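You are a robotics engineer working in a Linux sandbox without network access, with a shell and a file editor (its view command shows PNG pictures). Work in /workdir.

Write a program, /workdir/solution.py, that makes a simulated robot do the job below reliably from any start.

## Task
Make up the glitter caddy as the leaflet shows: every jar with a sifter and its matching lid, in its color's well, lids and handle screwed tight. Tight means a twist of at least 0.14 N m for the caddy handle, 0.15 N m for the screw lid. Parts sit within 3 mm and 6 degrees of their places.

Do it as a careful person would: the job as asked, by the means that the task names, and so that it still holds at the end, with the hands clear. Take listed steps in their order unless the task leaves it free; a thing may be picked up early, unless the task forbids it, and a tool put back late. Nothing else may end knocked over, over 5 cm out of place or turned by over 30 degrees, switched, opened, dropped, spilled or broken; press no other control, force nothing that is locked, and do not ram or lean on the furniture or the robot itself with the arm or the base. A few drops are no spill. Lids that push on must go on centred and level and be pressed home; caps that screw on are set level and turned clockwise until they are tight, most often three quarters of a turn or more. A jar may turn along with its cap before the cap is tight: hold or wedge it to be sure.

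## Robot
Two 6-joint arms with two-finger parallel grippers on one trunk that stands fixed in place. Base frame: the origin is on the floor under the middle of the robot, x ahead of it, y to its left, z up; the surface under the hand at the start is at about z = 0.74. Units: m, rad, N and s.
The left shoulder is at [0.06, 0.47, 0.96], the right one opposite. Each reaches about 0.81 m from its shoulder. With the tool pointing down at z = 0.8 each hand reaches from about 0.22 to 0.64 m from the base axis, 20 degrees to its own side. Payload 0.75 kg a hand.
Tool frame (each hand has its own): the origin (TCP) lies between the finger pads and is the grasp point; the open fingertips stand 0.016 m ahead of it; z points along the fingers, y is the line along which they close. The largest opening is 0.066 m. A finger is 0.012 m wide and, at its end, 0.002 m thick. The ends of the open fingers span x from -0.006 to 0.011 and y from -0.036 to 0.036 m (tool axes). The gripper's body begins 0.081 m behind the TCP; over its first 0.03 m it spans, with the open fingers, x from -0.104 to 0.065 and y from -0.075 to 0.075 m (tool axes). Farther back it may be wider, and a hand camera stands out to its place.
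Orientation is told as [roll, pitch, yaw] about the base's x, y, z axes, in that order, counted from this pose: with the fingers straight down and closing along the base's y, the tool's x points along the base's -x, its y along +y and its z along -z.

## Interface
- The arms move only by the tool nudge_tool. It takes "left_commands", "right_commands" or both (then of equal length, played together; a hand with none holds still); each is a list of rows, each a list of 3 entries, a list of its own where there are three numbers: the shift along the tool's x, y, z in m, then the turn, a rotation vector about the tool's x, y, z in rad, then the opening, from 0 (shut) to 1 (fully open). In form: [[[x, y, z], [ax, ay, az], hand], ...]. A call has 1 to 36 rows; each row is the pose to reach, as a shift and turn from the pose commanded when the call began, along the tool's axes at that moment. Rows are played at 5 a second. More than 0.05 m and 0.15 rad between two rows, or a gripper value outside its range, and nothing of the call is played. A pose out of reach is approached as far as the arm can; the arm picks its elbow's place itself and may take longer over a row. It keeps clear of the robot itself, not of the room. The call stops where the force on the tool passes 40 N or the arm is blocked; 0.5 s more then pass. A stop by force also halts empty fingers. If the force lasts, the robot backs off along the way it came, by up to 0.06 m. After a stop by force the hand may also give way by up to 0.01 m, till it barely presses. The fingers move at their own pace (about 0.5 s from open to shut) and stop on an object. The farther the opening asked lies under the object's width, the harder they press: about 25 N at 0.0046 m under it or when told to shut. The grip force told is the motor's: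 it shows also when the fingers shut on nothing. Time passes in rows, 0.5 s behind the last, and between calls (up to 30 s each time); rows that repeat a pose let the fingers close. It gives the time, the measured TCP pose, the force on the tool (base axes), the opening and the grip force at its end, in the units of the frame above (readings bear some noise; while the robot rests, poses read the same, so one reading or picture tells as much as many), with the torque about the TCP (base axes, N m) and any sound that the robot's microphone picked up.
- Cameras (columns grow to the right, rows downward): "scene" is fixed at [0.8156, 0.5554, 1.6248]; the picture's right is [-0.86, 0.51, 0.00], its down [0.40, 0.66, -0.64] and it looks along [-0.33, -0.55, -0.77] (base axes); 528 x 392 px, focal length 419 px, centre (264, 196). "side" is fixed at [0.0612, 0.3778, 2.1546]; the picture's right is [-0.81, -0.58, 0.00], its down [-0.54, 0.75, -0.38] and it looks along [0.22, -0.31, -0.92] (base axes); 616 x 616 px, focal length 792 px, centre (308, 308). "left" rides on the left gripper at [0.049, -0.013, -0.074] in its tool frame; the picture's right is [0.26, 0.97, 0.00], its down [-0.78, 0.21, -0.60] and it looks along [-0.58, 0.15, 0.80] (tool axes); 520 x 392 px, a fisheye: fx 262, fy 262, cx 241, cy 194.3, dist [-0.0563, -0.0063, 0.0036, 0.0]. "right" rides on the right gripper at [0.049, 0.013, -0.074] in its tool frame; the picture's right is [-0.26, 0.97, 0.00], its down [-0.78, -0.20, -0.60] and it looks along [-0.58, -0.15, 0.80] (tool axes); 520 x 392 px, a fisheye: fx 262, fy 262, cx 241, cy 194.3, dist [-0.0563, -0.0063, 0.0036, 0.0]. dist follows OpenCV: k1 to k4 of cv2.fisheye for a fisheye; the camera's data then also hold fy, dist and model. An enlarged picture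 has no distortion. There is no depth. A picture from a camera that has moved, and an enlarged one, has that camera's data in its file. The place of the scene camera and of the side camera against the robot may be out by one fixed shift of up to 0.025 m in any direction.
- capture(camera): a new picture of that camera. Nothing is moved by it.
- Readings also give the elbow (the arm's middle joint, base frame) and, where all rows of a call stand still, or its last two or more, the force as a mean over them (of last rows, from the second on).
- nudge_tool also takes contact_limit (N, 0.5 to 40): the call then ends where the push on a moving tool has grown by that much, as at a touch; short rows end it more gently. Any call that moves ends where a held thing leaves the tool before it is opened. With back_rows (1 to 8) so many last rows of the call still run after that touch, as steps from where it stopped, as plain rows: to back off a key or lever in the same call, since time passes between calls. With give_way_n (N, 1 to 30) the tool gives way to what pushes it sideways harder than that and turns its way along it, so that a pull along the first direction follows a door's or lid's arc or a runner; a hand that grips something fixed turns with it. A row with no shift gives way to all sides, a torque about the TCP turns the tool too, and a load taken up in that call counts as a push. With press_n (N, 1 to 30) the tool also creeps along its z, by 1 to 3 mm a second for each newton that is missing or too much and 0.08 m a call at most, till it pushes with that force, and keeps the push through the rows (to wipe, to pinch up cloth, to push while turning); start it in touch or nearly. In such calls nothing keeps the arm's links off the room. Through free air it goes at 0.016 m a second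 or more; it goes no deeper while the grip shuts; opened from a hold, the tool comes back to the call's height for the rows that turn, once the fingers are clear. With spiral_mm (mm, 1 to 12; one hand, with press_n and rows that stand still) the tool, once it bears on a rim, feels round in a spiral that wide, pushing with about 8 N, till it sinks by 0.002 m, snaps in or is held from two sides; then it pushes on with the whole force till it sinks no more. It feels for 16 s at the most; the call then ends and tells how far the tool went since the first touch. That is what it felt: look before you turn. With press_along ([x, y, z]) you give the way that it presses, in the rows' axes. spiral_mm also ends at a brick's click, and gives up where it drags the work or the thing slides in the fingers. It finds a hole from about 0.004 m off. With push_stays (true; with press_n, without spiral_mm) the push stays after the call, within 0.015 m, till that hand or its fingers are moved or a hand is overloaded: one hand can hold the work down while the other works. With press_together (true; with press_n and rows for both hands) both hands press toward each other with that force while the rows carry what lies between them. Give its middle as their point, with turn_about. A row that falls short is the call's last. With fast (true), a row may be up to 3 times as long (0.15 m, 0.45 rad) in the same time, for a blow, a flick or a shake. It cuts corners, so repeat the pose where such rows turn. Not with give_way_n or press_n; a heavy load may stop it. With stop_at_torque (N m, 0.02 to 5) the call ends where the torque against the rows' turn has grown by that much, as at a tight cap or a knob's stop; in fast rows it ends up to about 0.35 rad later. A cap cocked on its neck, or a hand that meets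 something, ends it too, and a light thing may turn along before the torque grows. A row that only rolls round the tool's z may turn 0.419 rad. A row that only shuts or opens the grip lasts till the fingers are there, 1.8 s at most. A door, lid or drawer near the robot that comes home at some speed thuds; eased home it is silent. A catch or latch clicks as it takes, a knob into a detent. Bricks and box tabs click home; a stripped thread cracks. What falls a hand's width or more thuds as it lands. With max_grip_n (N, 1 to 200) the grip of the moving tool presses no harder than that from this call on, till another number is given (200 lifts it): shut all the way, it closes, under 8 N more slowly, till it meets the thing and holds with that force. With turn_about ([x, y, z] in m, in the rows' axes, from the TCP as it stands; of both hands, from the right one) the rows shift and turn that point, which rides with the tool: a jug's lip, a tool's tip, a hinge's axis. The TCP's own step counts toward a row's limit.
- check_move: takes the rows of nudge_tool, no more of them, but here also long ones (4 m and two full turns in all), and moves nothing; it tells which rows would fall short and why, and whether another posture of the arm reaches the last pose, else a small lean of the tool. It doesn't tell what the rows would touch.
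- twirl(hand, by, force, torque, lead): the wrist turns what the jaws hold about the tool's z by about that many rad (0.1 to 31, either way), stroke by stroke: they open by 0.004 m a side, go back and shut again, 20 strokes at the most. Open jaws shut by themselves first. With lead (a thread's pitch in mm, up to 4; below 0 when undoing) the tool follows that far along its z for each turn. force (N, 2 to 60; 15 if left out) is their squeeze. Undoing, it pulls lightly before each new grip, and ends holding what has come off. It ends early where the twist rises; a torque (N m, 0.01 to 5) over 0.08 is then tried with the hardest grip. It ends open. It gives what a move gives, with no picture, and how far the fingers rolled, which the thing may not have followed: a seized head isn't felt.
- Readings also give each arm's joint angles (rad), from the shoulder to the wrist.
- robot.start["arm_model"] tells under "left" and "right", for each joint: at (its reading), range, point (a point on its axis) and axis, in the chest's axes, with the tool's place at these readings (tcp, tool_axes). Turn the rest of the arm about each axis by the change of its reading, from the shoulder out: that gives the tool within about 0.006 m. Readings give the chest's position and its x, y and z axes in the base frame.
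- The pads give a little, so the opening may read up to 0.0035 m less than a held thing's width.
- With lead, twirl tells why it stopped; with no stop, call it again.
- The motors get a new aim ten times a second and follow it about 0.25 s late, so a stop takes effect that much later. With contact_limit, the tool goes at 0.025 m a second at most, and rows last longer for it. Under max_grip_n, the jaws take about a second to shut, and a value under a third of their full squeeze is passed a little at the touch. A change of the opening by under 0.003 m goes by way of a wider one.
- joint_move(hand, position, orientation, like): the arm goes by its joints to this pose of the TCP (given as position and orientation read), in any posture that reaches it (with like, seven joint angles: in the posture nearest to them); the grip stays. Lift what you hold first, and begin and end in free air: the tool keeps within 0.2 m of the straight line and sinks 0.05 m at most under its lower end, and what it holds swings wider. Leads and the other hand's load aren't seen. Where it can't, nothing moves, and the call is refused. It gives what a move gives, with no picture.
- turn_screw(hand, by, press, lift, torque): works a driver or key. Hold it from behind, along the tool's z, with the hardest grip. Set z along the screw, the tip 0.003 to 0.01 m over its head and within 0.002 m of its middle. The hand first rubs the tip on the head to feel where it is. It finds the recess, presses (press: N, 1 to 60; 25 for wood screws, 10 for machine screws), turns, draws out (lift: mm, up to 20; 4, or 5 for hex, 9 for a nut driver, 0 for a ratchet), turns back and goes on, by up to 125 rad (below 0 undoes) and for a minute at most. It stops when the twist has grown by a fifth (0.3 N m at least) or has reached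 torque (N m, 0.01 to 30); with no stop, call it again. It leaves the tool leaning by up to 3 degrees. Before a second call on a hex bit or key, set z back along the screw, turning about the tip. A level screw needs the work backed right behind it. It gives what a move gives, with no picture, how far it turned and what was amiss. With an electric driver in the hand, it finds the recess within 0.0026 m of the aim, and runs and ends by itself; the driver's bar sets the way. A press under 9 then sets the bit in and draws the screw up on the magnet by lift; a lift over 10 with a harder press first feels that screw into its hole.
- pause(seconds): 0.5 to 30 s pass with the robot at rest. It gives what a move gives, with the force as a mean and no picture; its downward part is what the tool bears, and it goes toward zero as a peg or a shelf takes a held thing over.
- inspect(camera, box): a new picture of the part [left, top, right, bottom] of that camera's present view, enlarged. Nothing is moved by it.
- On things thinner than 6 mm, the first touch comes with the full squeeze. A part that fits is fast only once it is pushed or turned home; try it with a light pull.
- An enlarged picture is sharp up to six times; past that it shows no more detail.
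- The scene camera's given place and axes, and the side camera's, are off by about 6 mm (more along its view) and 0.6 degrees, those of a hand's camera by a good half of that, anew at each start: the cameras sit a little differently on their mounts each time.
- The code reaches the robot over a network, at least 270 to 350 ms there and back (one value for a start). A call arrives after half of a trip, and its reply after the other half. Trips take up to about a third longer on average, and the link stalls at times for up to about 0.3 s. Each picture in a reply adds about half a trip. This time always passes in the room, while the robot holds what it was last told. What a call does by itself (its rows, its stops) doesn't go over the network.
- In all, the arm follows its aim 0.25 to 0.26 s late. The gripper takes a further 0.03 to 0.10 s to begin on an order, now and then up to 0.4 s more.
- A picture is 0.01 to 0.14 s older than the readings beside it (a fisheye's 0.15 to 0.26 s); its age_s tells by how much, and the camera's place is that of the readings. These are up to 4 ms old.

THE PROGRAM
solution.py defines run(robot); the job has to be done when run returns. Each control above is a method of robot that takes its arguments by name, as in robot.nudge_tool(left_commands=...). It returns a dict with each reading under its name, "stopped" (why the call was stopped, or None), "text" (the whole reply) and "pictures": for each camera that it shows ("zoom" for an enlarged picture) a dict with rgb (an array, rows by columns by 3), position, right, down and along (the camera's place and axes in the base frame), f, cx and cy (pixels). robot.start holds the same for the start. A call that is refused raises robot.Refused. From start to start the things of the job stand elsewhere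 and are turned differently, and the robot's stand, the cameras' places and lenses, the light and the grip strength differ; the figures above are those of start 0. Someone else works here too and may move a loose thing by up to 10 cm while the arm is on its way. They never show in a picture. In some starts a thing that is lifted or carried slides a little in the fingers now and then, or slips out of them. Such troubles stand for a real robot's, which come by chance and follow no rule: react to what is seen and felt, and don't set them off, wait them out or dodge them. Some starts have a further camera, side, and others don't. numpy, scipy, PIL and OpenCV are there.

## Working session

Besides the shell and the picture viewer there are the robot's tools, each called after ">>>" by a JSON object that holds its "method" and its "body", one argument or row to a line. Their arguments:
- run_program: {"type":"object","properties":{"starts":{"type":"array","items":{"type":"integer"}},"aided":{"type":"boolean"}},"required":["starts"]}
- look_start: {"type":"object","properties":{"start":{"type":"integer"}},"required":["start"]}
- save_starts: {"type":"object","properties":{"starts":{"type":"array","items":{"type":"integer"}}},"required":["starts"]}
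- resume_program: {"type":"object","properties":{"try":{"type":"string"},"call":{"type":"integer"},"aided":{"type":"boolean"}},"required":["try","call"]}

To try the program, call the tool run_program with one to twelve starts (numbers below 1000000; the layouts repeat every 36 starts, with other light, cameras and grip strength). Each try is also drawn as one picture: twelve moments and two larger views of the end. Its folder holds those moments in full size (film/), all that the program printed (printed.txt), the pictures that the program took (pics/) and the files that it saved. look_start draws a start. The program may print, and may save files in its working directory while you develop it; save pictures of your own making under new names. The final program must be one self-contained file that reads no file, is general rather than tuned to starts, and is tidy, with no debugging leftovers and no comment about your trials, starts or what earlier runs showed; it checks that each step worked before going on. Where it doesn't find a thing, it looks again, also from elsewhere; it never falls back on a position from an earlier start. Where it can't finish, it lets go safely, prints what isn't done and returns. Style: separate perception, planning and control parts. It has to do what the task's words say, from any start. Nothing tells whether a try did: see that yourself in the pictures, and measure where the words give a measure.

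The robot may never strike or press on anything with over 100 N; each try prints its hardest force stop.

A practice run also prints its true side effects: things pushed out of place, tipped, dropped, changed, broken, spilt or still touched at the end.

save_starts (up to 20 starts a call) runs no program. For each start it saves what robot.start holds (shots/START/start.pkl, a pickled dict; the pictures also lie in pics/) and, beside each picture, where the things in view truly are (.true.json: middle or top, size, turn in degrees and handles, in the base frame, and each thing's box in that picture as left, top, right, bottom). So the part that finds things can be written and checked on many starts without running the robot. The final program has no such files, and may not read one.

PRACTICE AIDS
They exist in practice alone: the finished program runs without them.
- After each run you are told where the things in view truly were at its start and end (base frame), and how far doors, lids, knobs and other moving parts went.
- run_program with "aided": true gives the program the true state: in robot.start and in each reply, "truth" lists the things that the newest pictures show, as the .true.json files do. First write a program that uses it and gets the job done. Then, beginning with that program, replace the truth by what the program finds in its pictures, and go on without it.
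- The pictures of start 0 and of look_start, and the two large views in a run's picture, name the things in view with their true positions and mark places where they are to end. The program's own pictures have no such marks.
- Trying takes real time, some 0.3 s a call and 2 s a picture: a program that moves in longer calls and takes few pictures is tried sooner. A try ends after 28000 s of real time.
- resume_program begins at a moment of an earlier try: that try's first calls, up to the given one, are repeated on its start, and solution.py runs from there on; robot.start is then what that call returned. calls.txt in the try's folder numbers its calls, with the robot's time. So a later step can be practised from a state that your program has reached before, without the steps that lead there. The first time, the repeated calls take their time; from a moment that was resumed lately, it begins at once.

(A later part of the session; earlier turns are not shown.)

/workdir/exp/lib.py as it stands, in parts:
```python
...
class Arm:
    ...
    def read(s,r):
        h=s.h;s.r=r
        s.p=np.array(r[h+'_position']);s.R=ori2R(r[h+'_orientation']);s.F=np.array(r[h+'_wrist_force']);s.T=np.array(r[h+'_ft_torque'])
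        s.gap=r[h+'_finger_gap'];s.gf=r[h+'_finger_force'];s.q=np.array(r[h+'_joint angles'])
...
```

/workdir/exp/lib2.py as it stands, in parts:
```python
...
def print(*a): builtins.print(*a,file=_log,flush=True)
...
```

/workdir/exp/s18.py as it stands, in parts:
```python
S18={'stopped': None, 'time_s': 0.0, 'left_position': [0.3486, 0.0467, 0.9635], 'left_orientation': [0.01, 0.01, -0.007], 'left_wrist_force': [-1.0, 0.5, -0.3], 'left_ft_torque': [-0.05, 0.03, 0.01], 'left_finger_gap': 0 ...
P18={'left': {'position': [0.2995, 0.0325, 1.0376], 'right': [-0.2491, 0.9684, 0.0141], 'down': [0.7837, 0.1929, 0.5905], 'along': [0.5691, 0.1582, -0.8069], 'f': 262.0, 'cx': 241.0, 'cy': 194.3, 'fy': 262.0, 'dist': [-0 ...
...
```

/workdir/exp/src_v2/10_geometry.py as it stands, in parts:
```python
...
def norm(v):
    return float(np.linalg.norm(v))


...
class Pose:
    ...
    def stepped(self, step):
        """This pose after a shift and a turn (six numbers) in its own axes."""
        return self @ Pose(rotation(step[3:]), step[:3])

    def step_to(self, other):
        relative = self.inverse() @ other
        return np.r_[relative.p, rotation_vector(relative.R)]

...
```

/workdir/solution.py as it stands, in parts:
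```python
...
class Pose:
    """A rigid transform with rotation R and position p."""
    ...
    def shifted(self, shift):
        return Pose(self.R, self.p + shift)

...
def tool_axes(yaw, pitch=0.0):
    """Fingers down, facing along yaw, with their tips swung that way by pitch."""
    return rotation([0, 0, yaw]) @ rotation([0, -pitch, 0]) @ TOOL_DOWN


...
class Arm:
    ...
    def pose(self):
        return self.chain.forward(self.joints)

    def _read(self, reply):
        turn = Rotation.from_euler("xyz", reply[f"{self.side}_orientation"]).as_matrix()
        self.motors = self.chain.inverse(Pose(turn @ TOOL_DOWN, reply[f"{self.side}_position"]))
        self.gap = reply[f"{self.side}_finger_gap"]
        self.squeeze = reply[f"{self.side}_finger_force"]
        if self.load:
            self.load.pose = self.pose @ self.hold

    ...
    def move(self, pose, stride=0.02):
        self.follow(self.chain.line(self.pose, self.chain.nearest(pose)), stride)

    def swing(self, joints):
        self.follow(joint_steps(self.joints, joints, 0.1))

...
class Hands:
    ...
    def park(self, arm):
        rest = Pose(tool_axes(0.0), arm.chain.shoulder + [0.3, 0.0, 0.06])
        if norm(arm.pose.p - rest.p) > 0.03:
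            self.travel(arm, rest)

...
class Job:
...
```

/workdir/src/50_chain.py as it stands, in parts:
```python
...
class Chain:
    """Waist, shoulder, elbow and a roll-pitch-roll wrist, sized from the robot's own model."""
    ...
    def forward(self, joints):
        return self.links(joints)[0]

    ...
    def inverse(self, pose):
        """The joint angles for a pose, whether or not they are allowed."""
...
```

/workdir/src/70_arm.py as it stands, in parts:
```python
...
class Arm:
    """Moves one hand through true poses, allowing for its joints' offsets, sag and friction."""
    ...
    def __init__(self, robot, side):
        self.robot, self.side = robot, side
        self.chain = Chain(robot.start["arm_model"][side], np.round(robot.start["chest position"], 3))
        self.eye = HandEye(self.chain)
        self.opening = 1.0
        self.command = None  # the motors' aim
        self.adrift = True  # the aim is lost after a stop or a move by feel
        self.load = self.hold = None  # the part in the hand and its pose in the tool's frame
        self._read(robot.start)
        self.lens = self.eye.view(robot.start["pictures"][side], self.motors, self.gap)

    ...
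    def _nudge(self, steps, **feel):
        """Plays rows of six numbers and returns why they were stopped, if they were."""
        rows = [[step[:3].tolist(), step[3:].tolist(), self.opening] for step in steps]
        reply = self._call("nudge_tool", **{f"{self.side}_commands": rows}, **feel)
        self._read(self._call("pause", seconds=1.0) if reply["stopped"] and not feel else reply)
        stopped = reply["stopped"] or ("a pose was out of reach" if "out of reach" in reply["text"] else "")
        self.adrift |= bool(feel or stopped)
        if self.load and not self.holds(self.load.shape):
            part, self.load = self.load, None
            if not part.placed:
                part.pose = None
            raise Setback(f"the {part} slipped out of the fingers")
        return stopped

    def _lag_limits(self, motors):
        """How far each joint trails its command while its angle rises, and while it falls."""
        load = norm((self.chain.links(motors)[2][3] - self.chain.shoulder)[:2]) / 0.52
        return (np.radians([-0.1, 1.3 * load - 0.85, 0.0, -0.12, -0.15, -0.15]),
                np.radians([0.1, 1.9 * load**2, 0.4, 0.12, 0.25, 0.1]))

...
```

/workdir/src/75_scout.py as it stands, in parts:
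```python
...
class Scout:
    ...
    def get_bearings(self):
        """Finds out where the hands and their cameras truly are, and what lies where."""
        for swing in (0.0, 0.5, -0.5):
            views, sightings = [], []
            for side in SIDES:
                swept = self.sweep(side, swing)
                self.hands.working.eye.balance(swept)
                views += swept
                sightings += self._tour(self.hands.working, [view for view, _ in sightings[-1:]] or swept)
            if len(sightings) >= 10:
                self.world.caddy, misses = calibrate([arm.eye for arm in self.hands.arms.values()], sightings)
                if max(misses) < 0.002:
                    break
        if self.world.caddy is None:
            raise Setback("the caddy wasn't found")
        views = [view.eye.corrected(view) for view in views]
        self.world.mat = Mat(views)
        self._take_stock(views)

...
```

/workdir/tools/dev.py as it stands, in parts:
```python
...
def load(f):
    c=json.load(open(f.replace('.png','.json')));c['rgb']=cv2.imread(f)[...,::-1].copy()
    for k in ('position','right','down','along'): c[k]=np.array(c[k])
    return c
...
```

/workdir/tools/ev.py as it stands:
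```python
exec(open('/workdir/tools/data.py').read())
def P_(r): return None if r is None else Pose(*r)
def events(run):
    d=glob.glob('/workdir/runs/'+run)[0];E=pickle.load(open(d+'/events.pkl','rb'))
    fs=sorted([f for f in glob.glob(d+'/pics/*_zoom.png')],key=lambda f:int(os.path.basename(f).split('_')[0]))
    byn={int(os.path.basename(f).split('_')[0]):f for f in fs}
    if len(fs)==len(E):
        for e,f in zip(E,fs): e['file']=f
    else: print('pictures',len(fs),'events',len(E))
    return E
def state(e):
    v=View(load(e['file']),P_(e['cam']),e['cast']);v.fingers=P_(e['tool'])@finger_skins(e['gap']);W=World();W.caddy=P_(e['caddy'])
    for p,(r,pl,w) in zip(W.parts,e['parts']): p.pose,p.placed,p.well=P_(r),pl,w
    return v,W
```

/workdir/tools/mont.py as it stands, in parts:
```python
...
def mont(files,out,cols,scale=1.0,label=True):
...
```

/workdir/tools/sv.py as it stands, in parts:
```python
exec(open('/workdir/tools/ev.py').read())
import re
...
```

View /workdir/view/a.png

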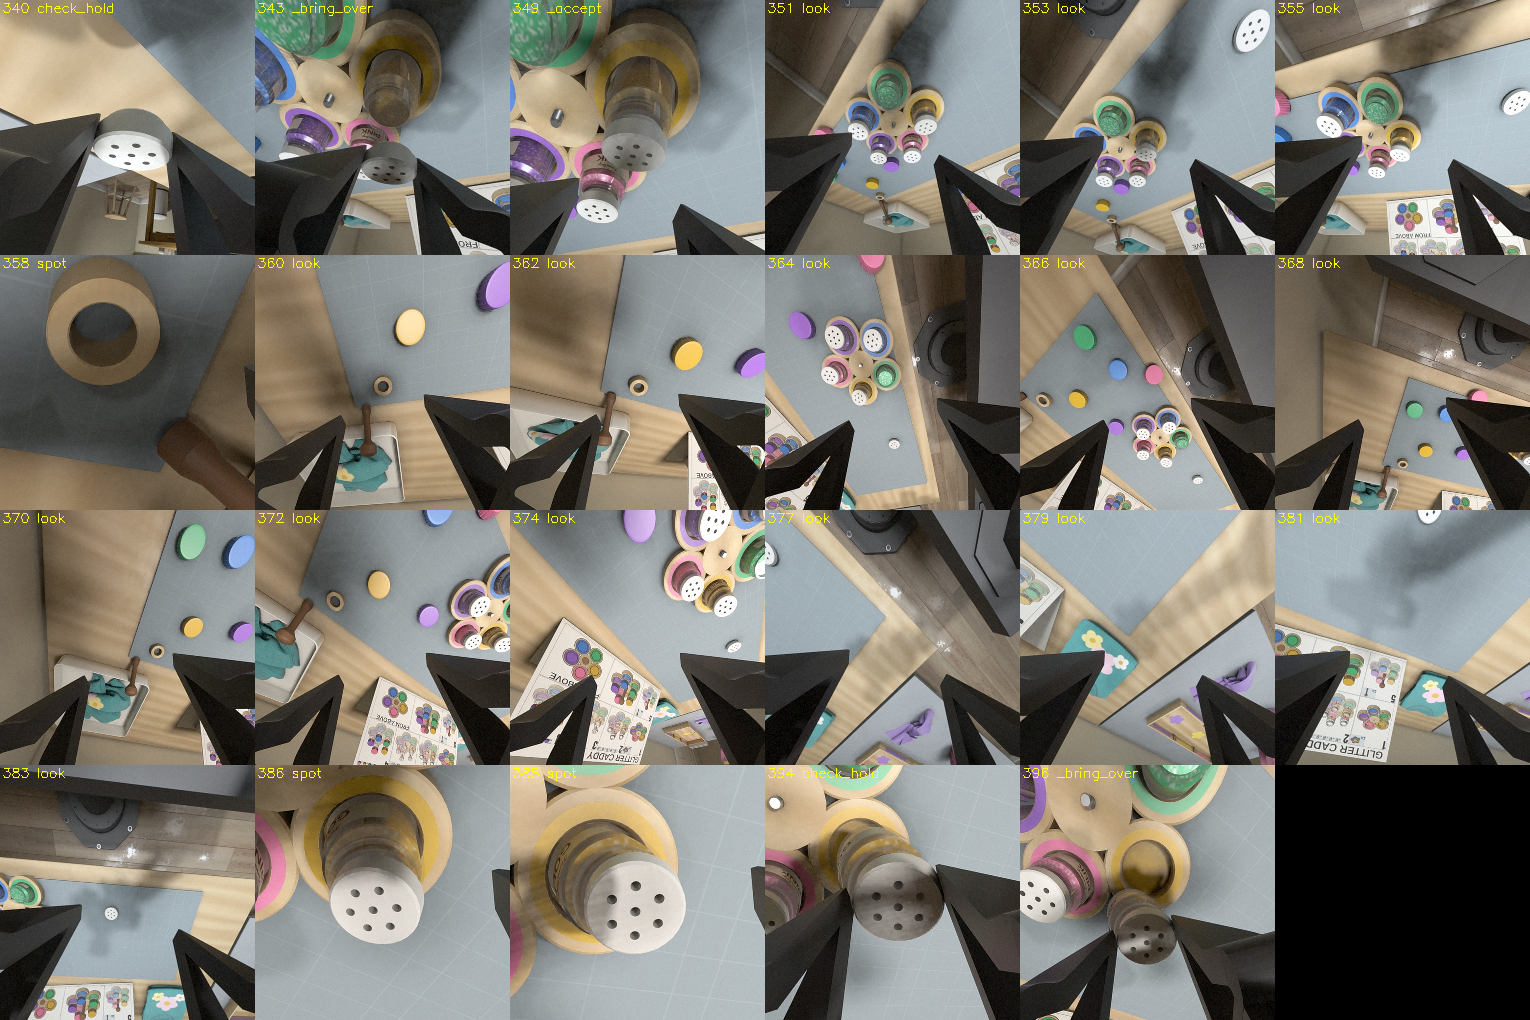

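```bash
cd /workdir && cat runs/027_start72/pics/343_zoom.json; cat > /tmp/t.py <<'EOF'
exec(open('/workdir/tools/ev.py').read())
import collections
R=collections.defaultdict(list)
for run in('027_start72','027_start90','027_start81'):
    S=pickle.load(open('/workdir/shots/0/start.pkl','rb'));ch={k:Chain(S['arm_model'][k],np.round(S['chest position'],3)) for k in SIDES}
    E=events(run)
    for side in SIDES:
        M=[]
        for e in E:
            if e['side']==side:
                c=json.load(open(e['file'].replace('.png','.json')));T=ch[side].forward(e['motors']);M.append((T.inverse()@np.array(c['position']),e,T,c.get('age_s')))
        m=np.median([x[0] for x in M],0)
        for p,e,T,a in M:
            R[e['who'][-1]].append(np.r_[T.R@(p-m)*1000,a or 0])
            if run=='027_start72' and e['n'] in(340,343,396): print(e['n'],(p-m)*1000)
for k,v in R.items(): v=np.array(v);print(k,len(v),'mean',v.mean(0),'sd',v.std(0),'max',np.linalg.norm(v[:,:3],axis=1).max())
EOF
python /tmp/t.py
```

```text
396 [-0.11  0.19  0.26]
340 [-0.56 -2.    0.48]
343 [ 0.26  0.25 -0.46]
look 71 mean [ 0.05  0.03 -0.03  0.22] sd [0.4  0.41 0.24 0.02] max 1.5509314289798737
_tour 36 mean [0.1  0.28 0.11 0.22] sd [0.68 0.83 0.53 0.02] max 2.4697148968969334
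spot 75 mean [ 0.01 -0.01 -0.06  0.22] sd [0.64 0.56 0.29 0.02] max 2.230949955334343
check_hold 62 mean [ 0.07 -0.08  0.22  0.22] sd [0.59 0.54 0.37 0.02] max 2.6165821015414763
_bring_over 71 mean [ 0.03  0.07 -0.09  0.22] sd [0.29 0.69 0.25 0.02] max 1.8773810051165223
drag_caddy 3 mean [ 0.4   0.28 -0.05  0.22] sd [0.17 0.64 0.07 0.04] max 1.3493191831845917
_accept 42 mean [0.08 0.08 0.24 0.22] sd [0.27 0.67 0.32 0.02] max 1.8311734925902474
_take_anew 31 mean [0.21 0.2  0.03 0.21] sd [0.17 1.06 0.19 0.03] max 1.6945010730260397cat: runs/027_start72/pics/343_zoom.json: No such file or directory
```

```bash
cd /workdir && cat > exp/e10.py <<'EOF'

def run(robot):
    np.set_printoptions(precision=1, suppress=True, linewidth=200)
    job=Job(robot);f=open('log.txt','w')
    job.hands.park(job.hands.arms['left']);arm=job.hands.arms['right']
    R=tool_axes(0.8)
    def watch(tag,goal):
        L=[arm.pose.p];Q=[arm.motors]
        for i in range(5): arm._read(robot.pause(seconds=0.5));L.append(arm.pose.p);Q.append(arm.motors)
        print(tag,'final err',(L[-1]-goal.p)*1000,'dist to final',np.linalg.norm(np.array(L[:-1])-L[-1],axis=1)*1000,'waist',(np.array(Q)[:-1,0]-Q[-1][0])*500,file=f,flush=True)
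    A=Pose(R,[.42,-.1,.93]);B=Pose(tool_axes(0),[.5,-.45,.93])
    for k in range(2):
        arm.swing(arm.chain.inverse(B));watch('swing B',B)
        arm.swing(arm.chain.inverse(A));watch('swing A',A)
        for d in([0,0,-.03],[-.02,.02,-.03],[-.021,.021,-.032],[-.02,.02,-.034],[-.019,.021,-.036],[-.02,.02,-.038],[-.02,.02,.02]):
            G=A.shifted(d);arm.move(G,.02 if k else .01);watch(str(d),G)
    r=robot.inspect(camera='right',box=[100,100,300,300]);print(list(r),r['text'][:300],file=f)
EOF
cat src/*.py exp/e10.py > solution.py
```

```text
(no output)
```

>>> {"method": "run_program", "body": {
  "starts": [1],
  "aided": true
}}

```text
start 1: the program ran to its end; ended at 156 s after 112 calls; force stops 0; side effects: none; picture: runs/028_start1/film.png
truly, at the start (base frame, m): caddy base middle [0.536, -0.05, 0.765], turned -90.0 degrees; sifter middle [0.634, 0.337, 0.756], turned 12.0 degrees; sealed glitter jar middle [0.532, 0.394, 0.773], turned 149.0 degrees; sifter middle [0.632, 0.104, 0.756], turned -124.0 degrees; sealed glitter jar middle [0.38, -0.007, 0.776], turned 25.0 degrees; sifter middle [0.326, 0.093, 0.753], turned 57.0 degrees; sealed glitter jar middle [0.366, 0.202, 0.776], turned -56.0 degrees; sifter middle [0.304, -0.168, 0.748], turned -167.0 degrees; sealed glitter jar middle [0.486, 0.298, 0.776], turned 46.0 degrees; sifter middle [0.367, -0.475, 0.756], turned -66.0 degrees; sealed glitter jar middle [0.532, 0.154, 0.776], turned 113.0 degrees; caddy handle middle [0.469, -0.286, 0.804], turned -78.0 degrees; screw lid middle [0.558, -0.488, 0.757], turned 57.0 degrees; screw lid middle [0.408, -0.296, 0.759], turned 91.0 degrees; screw lid middle [0.345, -0.253, 0.759], turned -7.0 degrees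; screw lid middle [0.541, -0.39, 0.759], turned -137.0 degrees
truly, at the end (base frame, m): caddy base middle [0.536, -0.05, 0.765], turned -90.0 degrees; sifter middle [0.634, 0.337, 0.756], turned 12.0 degrees; sealed glitter jar middle [0.532, 0.394, 0.773], turned 149.0 degrees; sifter middle [0.632, 0.104, 0.756], turned -124.0 degrees; sealed glitter jar middle [0.38, -0.007, 0.776], turned 25.0 degrees; sifter middle [0.326, 0.093, 0.753], turned 57.0 degrees; sealed glitter jar middle [0.366, 0.202, 0.776], turned -56.0 degrees; sifter middle [0.304, -0.168, 0.748], turned -167.0 degrees; sealed glitter jar middle [0.486, 0.298, 0.776], turned 46.0 degrees; sifter middle [0.367, -0.475, 0.756], turned -66.0 degrees; sealed glitter jar middle [0.532, 0.154, 0.776], turned 113.0 degrees; caddy handle middle [0.469, -0.286, 0.804], turned -78.0 degrees; screw lid middle [0.558, -0.488, 0.757], turned 57.0 degrees; screw lid middle [0.408, -0.296, 0.759], turned 91.0 degrees; screw lid middle [0.345, -0.253, 0.759], turned -7.0 degrees; screw lid middle [0.541, -0.39, 0.759], turned -137.0 degrees
```

```bash
cd /workdir && cat runs/028*/log.txt
```

```text
swing B final err [-1.2  0.4 -1.9] dist to final [1.5 1.2 1.  0.7 0.5] waist [0.5 0.5 0.5 0.4 0.4]
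swing A final err [-0.1 -2.2 -2.3] dist to final [0.8 0.5 0.3 0.2 0.1] waist [-0.4 -0.2 -0.2 -0.1  0. ]
[0, 0, -0.03] final err [-0.9 -0.1 -0.4] dist to final [2.  1.5 1.3 0.8 0.3] waist [ 0.1 -0.2 -0.1 -0.  -0.1]
[-0.02, 0.02, -0.03] final err [ 0.2 -0.1 -2.2] dist to final [1.  0.8 0.6 0.4 0.1] waist [-0.3 -0.2 -0.1 -0.1 -0.1]
[-0.021, 0.021, -0.032] final err [ 0.1  0.7 -0.2] dist to final [0.4 0.4 0.2 0.1 0.1] waist [-0.5 -0.4 -0.4 -0.4  0. ]
[-0.02, 0.02, -0.034] final err [-0.9  0.4 -2.6] dist to final [1.7 1.3 0.7 0.4 0.3] waist [-0.  -0.  -0.1 -0.1 -0.2]
[-0.019, 0.021, -0.036] final err [-0.5 -1.7 -1.6] dist to final [1.2 0.5 0.2 0.2 0.1] waist [-0.  -0.  -0.1  0.  -0.1]
[-0.02, 0.02, -0.038] final err [-0.2  0.2 -0.7] dist to final [0.7 0.5 0.4 0.2 0.1] waist [-0.3 -0.2 -0.1 -0.   0.1]
[-0.02, 0.02, 0.02] final err [-0.9  0.  -1.1] dist to final [2.7 2.2 1.7 1.  0.6] waist [-0.3 -0.3 -0.3 -0.1 -0.1]
swing B final err [-0.5 -0.2 -3.1] dist to final [0.8 0.5 0.4 0.2 0.1] waist [0.4 0.3 0.3 0.2 0.1]
swing A final err [-0.9 -1.3 -1.8] dist to final [0.9 0.7 0.6 0.5 0.1] waist [-0.5 -0.4 -0.3 -0.3 -0.1]
[0, 0, -0.03] final err [-0.4 -0.7 -1.2] dist to final [2.1 1.4 1.1 0.7 0.4] waist [-0.  -0.   0.1 -0.   0.1]
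[-0.02, 0.02, -0.03] final err [ 0.9 -0.8 -1.8] dist to final [0.6 0.5 0.4 0.2 0.2] waist [-0.3 -0.3 -0.2 -0.1 -0.1]
[-0.021, 0.021, -0.032] final err [-0.3 -0.  -0.7] dist to final [0.7 0.6 0.5 0.4 0.5] waist [0.2 0.2 0.3 0.3 0.4]
[-0.02, 0.02, -0.034] final err [ 0.3  0.4 -0.2] dist to final [1.4 0.9 0.6 0.3 0.2] waist [0.7 0.2 0.1 0.1 0.1]
[-0.019, 0.021, -0.036] final err [-1.1 -0.7 -1.5] dist to final [0.9 0.7 0.6 0.4 0.3] waist [0.2 0.1 0.1 0.1 0.1]
[-0.02, 0.02, -0.038] final err [-0.1 -0.6 -1.6] dist to final [0.8 0.7 0.4 0.4 0.2] waist [-0.2 -0.2 -0.2 -0.2  0. ]
[-0.02, 0.02, 0.02] final err [-1.  -1.5 -1.9] dist to final [3.7 2.9 1.7 1.1 0.5] waist [-0.2 -0.2 -0.1 -0.  -0.1]
['stopped', 'text', '2.13 times; it has an f, cx and cy of its own', 'truth', 'pictures'] 2.13 times; it has an f, cx and cy of its own
```

```bash
cd /workdir && cat > /tmp/t.py <<'EOF'
exec(open('/workdir/tools/ev.py').read())
import collections
R=collections.defaultdict(list)
for run in('027_start72','027_start90','027_start81'):
    E=events(run)[22:]
    for side in SIDES:
        M=[(P_(e['tool']).inverse()@e['cam'][1],e,P_(e['tool'])) for e in E if e['side']==side]
        m=np.median([x[0] for x in M],0)
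        for p,e,T in M:
            R[e['who'][-1]].append(T.R@(p-m)*1000)
            if run=='027_start72' and e['n'] in(340,343,396): print(e['n'],(p-m)*1000)
for k,v in R.items(): v=np.array(v);print(k,len(v),'mean',v.mean(0),'sd',v.std(0),'max %.1f'%np.linalg.norm(v[:,:3],axis=1).max())
EOF
python /tmp/t.py; for s in 72 90 81 95; do echo $s; awk '/^PICK/{f=($0~/sifter.*seat$/); if(f) print $(NF-5),$(NF-1)} f&&/^ hold|^ inserted|^ measure|^ caddy/' runs/027_start$s/log.txt | python -c "
import sys,re,numpy as np
np.set_printoptions(precision=1,suppress=True)
def v(s): return np.array(list(map(float,s.split())))
o=''
for l in sys.stdin:
    B=re.findall(r'\[([^\]]*)\]',l)
    if not l.startswith(' '): o+='\n'+l.strip();k=0
    elif l.startswith(' hold'): o+=' h%s%.0f'%(v(B[0]),v(B[1])[0]);d=v(B[-1]);k=1
    elif l.startswith(' caddy') and k: o+=' d%s'%d;k=0
    elif l.startswith(' ins'): o+=' in%s'%(v(B[0])+v(B[1]))
print(re.sub(' +',' ',o).strip())
"; done
```

```text
396 [-0.1   0.18  0.27]
340 [-0.73 -1.99  0.51]
343 [ 0.21  0.22 -0.49]
spot 75 mean [ 0.02 -0.03 -0.09] sd [0.67 0.64 0.28] max 2.4
check_hold 62 mean [ 0.07 -0.13  0.19] sd [0.64 0.62 0.38] max 2.7
_bring_over 71 mean [-0.02  0.1  -0.1 ] sd [0.29 0.65 0.25] max 2.3
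drag_caddy 3 mean [ 0.49  0.19 -0.09] sd [0.15 0.83 0.08] max 1.5
look 41 mean [ 0.1   0.12 -0.08] sd [0.47 0.42 0.26] max 1.6
_accept 42 mean [0.03 0.11 0.23] sd [0.28 0.63 0.31] max 1.7
_take_anew 31 mean [ 0.01  0.39 -0.03] sd [0.19 0.83 0.18] max 1.6
72
right 0 h[-2.6 -0.9 5.9]1 h[-2.8 -0.6 6.1]0 d[-0.7 0.4 -1.1] in[-0.3 -0.1 1.8]
right 0 h[-0.1 -0.4 6.6]0 h[-0.2 -0.4 6. ]1 d[-1.1 0.4 -0. ] in[-1.7 1.1 1.6]
right 0 h[-3.5 -0.3 5.3]3 h[-4.7 -0.6 7.3]-3 d[-2.2 -0.7 0.5] in[-1.6 -0.6 1.5]
left 30 h[-2.9 -0.4 9.1]28 h[-2.4 1.4 9. ]28 d[-2.8 2.3 1. ] in[-1. 1.3 3.6]
right 10
right 20
right 0 h[-0.6 1.5 7.9]1 h[-0.7 1.2 8.6]1 d[-2.1 0.2 -0.7] h[0.2 0.2 6.2]-3 h[ 0.4 -0.3 7.2]-2 d[-0.6 0.6 -0.3]
right 0 h[ 0.9 -0.5 7.9]2 h[ 0.2 -0.7 8.2]1 d[-2.6 -0.3 -0.3] h[ 2.8 -2. 1.2]-17 h[ 2.9 -1.9 1.7]-18 d[-0.7 0.2 0.2]
right 0 h[-1.8 -0.2 7. ]0 h[-1.9 -0.2 7.3]-0 d[-2.4 -0.8 0.4] h[-2. -0.4 7.3]0 h[-1.4 -0.4 7.1]0 d[-0.8 0.7 0. ]
right 0 h[ 0.1 -0.4 8.3]1 h[-0.2 -0.8 8.6]0 d[-2.6 -0. 0.2] h[-0.7 -1. 8.9]-0 h[-0.2 -0.2 8.5]2 d[-0.7 0.4 0.4]
right 0 h[-1.8 -0.4 6.7]1 h[-1.9 -0.4 7. ]0 d[-2.4 -0.1 0.4] h[-1.9 -0.4 7.2]-0 d[-2.9 -0.9 0.2] in[-2.2 0.8 1.4]
left 30
right 0
90
right 0 h[-2.1 0.7 6.1]1 h[-2.7 0.5 7.1]3 d[-0.4 0.1 0.6] in[-0.4 -0.2 0.5]
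right 0 h[-0.6 0.3 7.5]1 h[-0.5 0.4 8.5]1 d[-0.4 0.7 0.6] in[-0.4 -0.4 0.5]
right 0 h[-2. 0.9 8.3]-0 h[-2.2 1. 8.8]-0 d[ 0.5 0.2 -0.1] in[-0.9 -0.2 -1.5]
left 10 h[-0.2 1.1 8.7]13 h[-0.2 1.2 8.4]14 d[-0. 0.1 -1.5] in[-0.7 0.6 -0.6]
left 10 h[-0.7 1.2 7.1]13 h[-0.9 1.2 8. ]13 d[ 0.1 0.6 -1.2] in[-0.6 0.2 0.4]
81
right 0 h[ 0.5 -0.2 8.1]0 h[ 1.2 -0.1 13. ]2 h[ 1.3 -0.8 14.5]2 d[1.4 0.6 2.7] in[-0.6 0.1 2.7]
right 0 h[-1.3 -0. 6.8]-0 h[-0.7 -0.1 7.4]-0 d[ 1.4 -0.1 2.9] in[1.8 0.2 3.9]
right 0 h[-2. -0.8 8.2]3 h[-1.8 -0.3 8.4]3 d[0.5 0.4 2.7] in[-0.1 1.9 2.9]
left 10 h[-1.6 -0.4 7. ]10 h[-2.4 -0.9 7.4]11 d[-0. -0.4 2.1] in[ 0.7 -2.4 5.7]
left 10
left 10 h[1. 0.6 6.8]13 h[ 0.4 -0.3 8.5]13 d[ 0.5 -0.8 1.5] in[ 1.3 -1.1 4.5]
95
right 0
right 0 h[-1.1 0.7 9. ]-0 h[-1.7 0.9 8.3]3 d[ 0.1 0.1 -0.4] in[ 0.4 -0.1 -0.3]
right 0 h[-0.7 1. 8.1]1 h[-0.6 1.3 8. ]1 d[-0. -0.1 -0.6] in[ 0.6 -0.3 0.5]
right 10 h[0. 0.9 8.5]13 h[-0.5 0.9 10.1]8 d[-1. -0.5 0.1] in[-0.9 -1. 0.4]
right 0 h[-2.3 0.8 6.3]-0 h[-2. 0.8 6.2]0 d[ 0.8 0. -0.1] in[-0.1 0.1 0.1]
left 20 h[-3.9 2. 7.7]20 h[-2.6 2.2 9. ]21 d[0.4 1. 0.3] in[0.2 0.6 3.5]
```

```bash
cd /workdir && cat > /tmp/t.py <<'EOF'
exec(open('/workdir/tools/ev.py').read())
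for run,side in(('027_start72','left'),('027_start90','right')):
    E=events(run)[22:]
    M=[(P_(e['tool']).inverse()@P_(e['cam']),e,P_(e['tool'])) for e in E if e['side']==side]
    m=Pose().stepped(np.median([Pose().step_to(x[0]) for x in M],0))
    for p,e,T in M:
        s=Pose().step_to(p@m.inverse())
        if norm(s[:3])>.0014: print(e['n'],e['who'][-1],'q6 %.1f'%e['motors'][5],'world',T.R@s[:3]*1000,np.degrees(T.R@s[3:]))
EOF
python /tmp/t.py
```

```text
179 spot q6 -2.4 world [ 1.49  1.17 -0.46] [ 0.19 -0.28  0.12]
186 check_hold q6 -2.4 world [ 1.7   1.48 -0.15] [ 0.08 -0.19 -0.02]
251 _bring_over q6 -0.0 world [-0.55  0.74 -1.18] [ 0.13  0.07 -0.01]
333 spot q6 -2.5 world [ 1.78  1.71 -0.03] [ 0.1  -0.19 -0.11]
340 check_hold q6 -2.5 world [ 1.37  1.81 -0.14] [ 0.07 -0.16  0.01]
377 look q6 -0.7 world [ 1.56 -0.05  0.02] [ 0.03 -0.08  0.05]
379 look q6 -0.8 world [ 1.64  0.27 -0.22] [-0.01 -0.09  0.02]
69 drag_caddy q6 0.0 world [ 0.52  1.42 -0.16] [0.03 0.01 0.07]
335 _take_anew q6 -2.5 world [0.2  1.48 0.04] [ 0.13 -0.03  0.26]
426 _accept q6 -2.4 world [0.3  1.63 0.89] [ 0.15 -0.02  0.03]
469 _accept q6 -1.7 world [0.62 1.27 0.57] [ 0.11 -0.05 -0.06]
516 _accept q6 -2.4 world [0.12 1.5  0.33] [ 0.02 -0.04 -0.01]
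614 _take_anew q6 -2.5 world [0.23 1.46 0.07] [ 0.01 -0.01  0.18]
```

```bash
cd /workdir && cat > /tmp/t.py <<'EOF'
exec(open('/workdir/tools/ev.py').read())
for run in('027_start72','027_start90','027_start81','027_start95'):
  S=pickle.load(open('/workdir/shots/0/start.pkl','rb'));ch={k:Chain(S['arm_model'][k],np.round(S['chest position'],3)) for k in SIDES}
  for side in SIDES:
    E=[e for e in events(run) if e['side']==side];A=[];B=[];Rr=[]
    for e in E:
        c=json.load(open(e['file'].replace('.png','.json')));T=ch[side].forward(e['motors']);A.append(np.c_[T.R,np.eye(3)]);B.append(np.array(c['position'])-T.p)
    A=np.concatenate(A);B=np.concatenate(B);x=np.linalg.lstsq(A,B,rcond=None)[0];r=(B-A@x).reshape(-1,3)*1000
    print(run,side,len(E),x*1000,'res sd',r.std(0),'max',np.abs(r).max(0))
print(S['right_position'],S['right_joint angles'],S['pictures']['right']['position'],c['position'],c['along'])
EOF
python /tmp/t.py
```

```text
027_start72 right 100 [ 48.55  12.9  -73.75  -0.53   0.51   0.57] res sd [0.19 0.24 0.38] max [0.55 0.89 2.29]
027_start72 left 46 [ 48.53 -12.92 -74.08   0.63   1.04  -0.3 ] res sd [0.17 0.23 0.36] max [0.39 0.55 1.32]
027_start90 right 82 [ 49.24  13.02 -73.37   0.24   0.8    0.43] res sd [0.19 0.19 0.26] max [0.76 0.67 0.92]
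027_start90 left 34 [ 48.52 -12.8  -73.91   1.27   0.1   -0.17] res sd [0.18 0.23 0.25] max [0.52 0.6  0.68]
027_start81 right 88 [ 48.56  12.83 -74.05   0.16  -0.68   0.22] res sd [0.19 0.22 0.27] max [0.56 0.87 1.09]
027_start81 left 41 [ 48.6  -12.82 -73.84  -0.92  -0.59  -0.01] res sd [0.16 0.18 0.28] max [0.37 0.59 1.18]
027_start95 right 99 [ 48.57  12.82 -73.99  -0.22   1.09   0.27] res sd [0.21 0.22 0.32] max [0.75 1.23 1.8 ]
027_start95 left 33 [ 48.54 -12.9  -74.14   1.43   0.85  -0.41] res sd [0.28 0.21 0.41] max [0.79 0.56 1.48]
[0.4233, -0.354, 1.0274] [0.309, 0.087, 0.0, 1.573, -0.002, 1.497, 0.309] [ 0.38 -0.34  1.1 ] [0.3272, -0.0171, 0.929] [0.5291, -0.6645, -0.5277]
```

```bash
cd /workdir && cat > /tmp/t.py <<'EOF'
exec(open('/workdir/tools/ev.py').read())
S=pickle.load(open('/workdir/shots/0/start.pkl','rb'));ch={k:Chain(S['arm_model'][k],np.round(S['chest position'],3)) for k in SIDES}
for run in('027_start72','027_start90','027_start81','027_start95'):
  Ms=pickle.load(open('runs/%s/moves.pkl'%run,'rb'))
  for side in SIDES:
    E=[e for e in events(run) if e['side']==side];A=[];B=[]
    for e in E:
        c=json.load(open(e['file'].replace('.png','.json')));T=ch[side].forward(e['motors']);A.append(np.c_[T.R,np.eye(3)]);B.append(np.array(c['position'])-T.p)
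    c=np.linalg.lstsq(np.concatenate(A),np.concatenate(B),rcond=None)[0][3:]
    M=[m for m in Ms if m[1]==side and m[2]=='nudge_tool' and not m[7] and m[5] is not None and m[3]>2]
    a=Arm.__new__(Arm);a.chain=ch[side]
    out=[]
    for shift in(0,1):
        L=[]
        for m in M:
            q=ch[side].inverse(ch[side].forward(m[6]).shifted(shift*c));d=m[6]-m[4];lo,hi=a._lag_limits(q)
            L.append(np.where(np.abs(d)>.01,q-m[5]-np.where(d>0,lo,hi),np.nan))
        out.append(np.degrees(np.nanmedian(L,0))[:3]);sd=np.degrees(np.nanmedian(np.abs(L-np.nanmedian(L,0)),0))*1.5
    print(run[4:],side,'c',c*1000,'lag miss as read',out[0],'corrected',out[1],'sd',sd[:5])
EOF
python /tmp/t.py; grep "SETBACK\|PICK\|DRAG" runs/027_start112/log.txt | cut -c1-150
```

```text
start72 right c [-0.53  0.51  0.57] lag miss as read [0.   0.08 0.2 ] corrected [ 0.09 -0.    0.19] sd [0.15 0.33 0.43 0.19 0.23]
start72 left c [ 0.63  1.04 -0.3 ] lag miss as read [-0.08  0.17  0.28] corrected [0.07 0.15 0.36] sd [0.16 0.36 0.41 0.28 0.3 ]
start90 right c [0.24 0.8  0.43] lag miss as read [0.02 0.09 0.21] corrected [ 0.07  0.16 -0.04] sd [0.14 0.28 0.34 0.27 0.3 ]
start90 left c [ 1.27  0.1  -0.17] lag miss as read [0.   0.13 0.2 ] corrected [ 0.12  0.29 -0.08] sd [0.12 0.32 0.34 0.21 0.31]
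start81 right c [ 0.16 -0.68  0.22] lag miss as read [-0.    0.11  0.26] corrected [-0.08  0.04  0.33] sd [0.12 0.3  0.37 0.21 0.26]
start81 left c [-0.92 -0.59 -0.01] lag miss as read [-0.07  0.23  0.14] corrected [-0.22  0.21  0.27] sd [0.14 0.3  0.4  0.25 0.35]
start95 right c [-0.22  1.09  0.27] lag miss as read [-0.01  0.04  0.2 ] corrected [0.11 0.09 0.05] sd [0.17 0.3  0.37 0.18 0.28]
start95 left c [ 1.43  0.85 -0.41] lag miss as read [-0.01  0.09  0.23] corrected [0.18 0.19 0.13] sd [0.12 0.32 0.36 0.42 0.21]
PICK t91 purple jar for the purple well [ 266.1 -119.6  772.3] ax[-11.8   2.4] right cost 1.8 slant 0 [ 396. -267.  776.] ax[0. 0.]
DRAG [390.  -90.  770.8]
PICK t162 green jar for the green well [422.5 386.1 762.2] ax[ 0.8 10.   0.2] left cost 6.1 slant -80 [339.  156.  770.5] ax[ 7.5  6.6 -0. ]
PICK t172 green jar for the green well [422.7 373.8 762.2] ax[-0.3 -9.9 -1.4] left cost 4.5 slant -46 [339. 156. 776.] ax[0. 0.]
SETBACK #89 stopped in row 8 (left hand): the force on the tool passed its limit at 48 N (the readings are from after the stop); the commanded pose is
PICK t198 green jar for the green well [422.2 387.4 759. ] ax[ 0.1 10.  -1. ] left cost 6.1 slant -95 [339.  156.  770.5] ax[ 7.5  6.6 -0. ]
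PICK t226 green jar for the green well [336.8 158.8 772.2] ax[ 7.5  6.6 -0. ] left cost 3.6 slant -38 [339. 156. 776.] ax[0. 0.]
PICK t256 green jar for the green well [339.7 155.9 776.5] ax[0.2 1.2] right cost 0.9 slant 30 seat
SETBACK #128 a pose was out of reach sup 0.91 vis 0.78
PICK t265 green jar for the green well [339.7 155.9 776.5] ax[0.2 1.2] right cost 0.9 slant 30 seat
PICK t306 gold jar for the gold well [543.1 309.3 775.7] ax[0. 0.] left cost 1.1 slant 38 seat
PICK t385 blue jar for the blue well [493.3  70.5 776.4] ax[0. 0.] left cost 0.4 slant 20 seat
PICK t421 pink jar for the pink well [360.5  72.7 778. ] ax[0. 0.] right cost 0.3 slant 20 seat
SETBACK #238 the jar for the pink well slipped out of the fingers sup 0.78 vis 0.71
PICK t496 pink jar for the pink well [720.9 686.9 774.6] ax[-2.8 -7.4  6.1] left cost 8.5 slant 30 seat
SETBACK #270 the jar for the pink well isn't where it was sup -0.06 vis 1.00
PICK t649 pink jar for the pink well [ 320.9 -110.   843. ] ax[-5.7 24.2] right cost 5.8 slant -95 [ 495.  -231.   770.5] ax[-4.8  8.8  0. ]
PICK t662 pink jar for the pink well [ 333.9 -118.1  786.5] ax[-1.2 -7.8  6.2] right cost 1.8 slant 38 seat
SETBACK #345 the fingers missed the jar sup 0.35 vis 1.00
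PICK t730 pink jar for the pink well [721.  686.7 774.5] ax[-2.7 -7.4  6.1] left cost 8.8 slant 38 seat
SETBACK #377 the jar for the pink well isn't where it was sup -0.10 vis 1.00
PICK t883 pink jar for the pink well [ 320.6 -109.8  843. ] ax[-5.1 24.4] right cost 5.8 slant -95 [ 498.  -231.   770.5] ax[-4.8  8.8  0. ]
PICK t898 pink jar for the pink well [ 333.7 -117.7  786.4] ax[-1.2 -7.8  6.2] right cost 2.3 slant 38 seat
SETBACK #452 the fingers missed the jar sup 0.39 vis 1.00
PICK t1058 pink jar for the pink well [ 320.9 -110.1  843. ] ax[-5.9 24.2] right cost 5.8 slant -95 [ 495.  -231.   770.5] ax[-4.8  8.8  0. ]
PICK t1074 pink jar for the pink well [ 333.6 -117.7  786.3] ax[-1.3 -7.8  6.2] right cost 1.2 slant 38 seat
SETBACK #535 the fingers missed the jar sup 0.34 vis 1.00
SETBACK #607 the jar for the pink well wasn't found sup 0.79 vis 0.97
SETBACK #611 the jar for the pink well is out of reach sup 0.79 vis 0.97
SETBACK #615 too many tries with the jar for the pink well sup 0.79 vis 0.97
```

```bash
cd /workdir && awk '/PICK t162/{f=1} f' runs/027_start112/log.txt | cut -c1-200 | head -11; awk '/PICK t421/{f=1} f' runs/027_start112/log.txt | grep -v "^  #2[0-2]. nudge" | cut -c1-170 | head -26; cat > tools/pick.py <<'EOF'
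exec(open('/workdir/tools/ev.py').read())
E=events(sys.argv[1]);size=int(sys.argv[2]);ims=[]
for n in map(int,sys.argv[3:]):
    e=min(E,key=lambda e:abs(e['n']-n));v,W=state(e);im=(255*(bgr(v,size/520)/255)**.75).astype(np.uint8);cv2.putText(im,'%d %s'%(e['n'],e['who'][-1]),(2,12),0,.45,(0,255,255));ims.append(im)
mont(ims,'view/a.png',min(len(ims),1530//size))
EOF
python tools/pick.py 027_start112 300 87 229 241 337 340
```

```text
PICK t162 green jar for the green well [422.5 386.1 762.2] ax[ 0.8 10.   0.2] left cost 6.1 slant -80 [339.  156.  770.5] ax[ 7.5  6.6 -0. ]
  #82 nudge r 13  t167 [ 361.3 -470.1 1017.1] q6 0.06 F [6 0 3] Tz 0.02 gap 66.0/0  
  #83 nudge l 21  t172 [420.4 420.3 831.1] q6 1.76 F [1 1 3] Tz -0.06 gap 66.0/0  
  #84 zoom ['pick', 'spot']
  # loose 0.52 [422.7 373.8 762.2] ax[-0.3 -9.9 -1.4]
 spot sup 0.50 vis 0.96 [422.7 373.8 762.2] ax[-0.3 -9.9 -1.4] TRUE d[ 0.5 12.5 -0.2] tilt 90 yaw -3.0
PICK t172 green jar for the green well [422.7 373.8 762.2] ax[-0.3 -9.9 -1.4] left cost 4.5 slant -46 [339. 156. 776.] ax[0. 0.]
  #85 nudge l 19  t178 [410.7 371.6 951.8] q6 -0.67 F [-7  3 -1] Tz -0.02 gap 66.0/0  
  #86 nudge l 18  t182 [415.1 312.  806.7] q6 -2.62 F [-5  4  3] Tz 0.14 gap 66.0/0  
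  #87 zoom ['pick', 'spot']
  # loose 0.73 [422.2 387.4 759. ] ax[ 0.1 10.  -1. ]
PICK t421 pink jar for the pink well [360.5  72.7 778. ] ax[0. 0.] right cost 0.3 slant 20 seat
  #230 zoom ['pick', 'spot']
 spot sup 0.93 vis 1.00 [361.8  72.1 776.7] ax[0.3 0.1] TRUE d[-1.3 -0.3 -0.7] tilt 0 yaw -70.0
  #231 nudge r 4  t433 [351.5  55.4 819.4] q6 0.07 F [-5 -9  2] Tz 0.00 gap 65.5/0  ['stops so far: 1, the hardest at 48 N']
  #232 nudge r 4  t435 [358.6  66.8 796.4] q6 0.09 F [-5 -9  1] Tz 0.00 gap 65.5/0  ['stops so far: 1, the hardest at 48 N']
 lined [-1.6 -2.3  7.2]
  #233 nudge r 4  t436 [359.   69.5 787.6] q6 0.09 F [ -6 -10   3] Tz 0.06 gap 65.5/0  ['stops so far: 1, the hardest at 48 N']
  #234 nudge r 2  t438 [360.1  71.  788. ] q6 0.07 F [-4 -8  1] Tz 0.05 gap 42.6/25  ['stops so far: 1, the hardest at 48 N']
  #235 nudge r 6  t440 [358.3  69.2 841.3] q6 0.07 F [ 0  1 -5] Tz 0.00 gap 42.6/25  ['stops so far: 1, the hardest at 48 N']
  #236 zoom ['pick', 'check_hold']
 hold sup 0.78 vis 0.71 grip pt [ 0.4 -0.1  7.8] ax [20.   0.3] [359.3  71.1 830.8] ax[0.7 0.5] TRUE d[-0.8 -0.3 -0.8] tilt 1 yaw -70.0
  #237 nudge r 8  t444 [ 320.  -131.1  858.2] q6 -0.20 F [ 0 -1 -1] Tz -0.04 gap 0.0/19 stopped in row 8 (right hand): the held thing left the tool; the commanded pose is
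SETBACK #238 the jar for the pink well slipped out of the fingers sup 0.78 vis 0.71
  #239 joint r 0  t447 [ 320.5 -130.5  858.4] q6 -0.20 F [2 2 1] Tz -0.01 gap 0.0/20  ['stops so far: 1, the hardest at 48 N']
  #240 nudge r 2  t448 [ 320.  -130.9  858.1] q6 -0.20 F [0 1 1] Tz 0.00 gap 17.9/0  ['stops so far: 1, the hardest at 48 N']
  #241 nudge r 6  t450 [ 317.5 -133.2  910.4] q6 -0.16 F [ 0  0 -5] Tz -0.07 gap 17.9/0  ['stops so far: 1, the hardest at 48 N']
  #242 nudge r 6  t452 [ 378.  -101.3  960.6] q6 0.08 F [-8 -8 -4] Tz 0.00 gap 65.8/0  ['stops so far: 1, the hardest at 48 N']
  #243 zoom ['find_caddy_again', 'look']
 caddy sup 0.79 vis 0.96 step [ 0.6  0.1 -0.1  0.1] TRUE d[ 0.6  0.1 -1.7 -0.3]
  #244 nudge r 4  t454 [ 316.  -122.6  957.9] q6 0.09 F [5 7 0] Tz 0.00 gap 65.8/0  ['stops so far: 1, the hardest at 48 N']
  #245 zoom ['look_round', 'look']
  #246 nudge r 8  t457 [ 297.4 -217.4  938. ] q6 -0.73 F [6 5 0] Tz 0.05 gap 65.8/0  ['stops so far: 1, the hardest at 48 N']
  #247 zoom ['look_round', 'look']
  # loose 0.61 [642.7 677.1 775.1] ax[-3.8 -7.4  5.6]
ROUND pink jar None 
ROUND white sifter [281.8  -5.3 755.8] ax[-31.5  -5.1] TRUE d[ 0.3 -0.5 -2.8] tilt 28 yaw -171.0
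```

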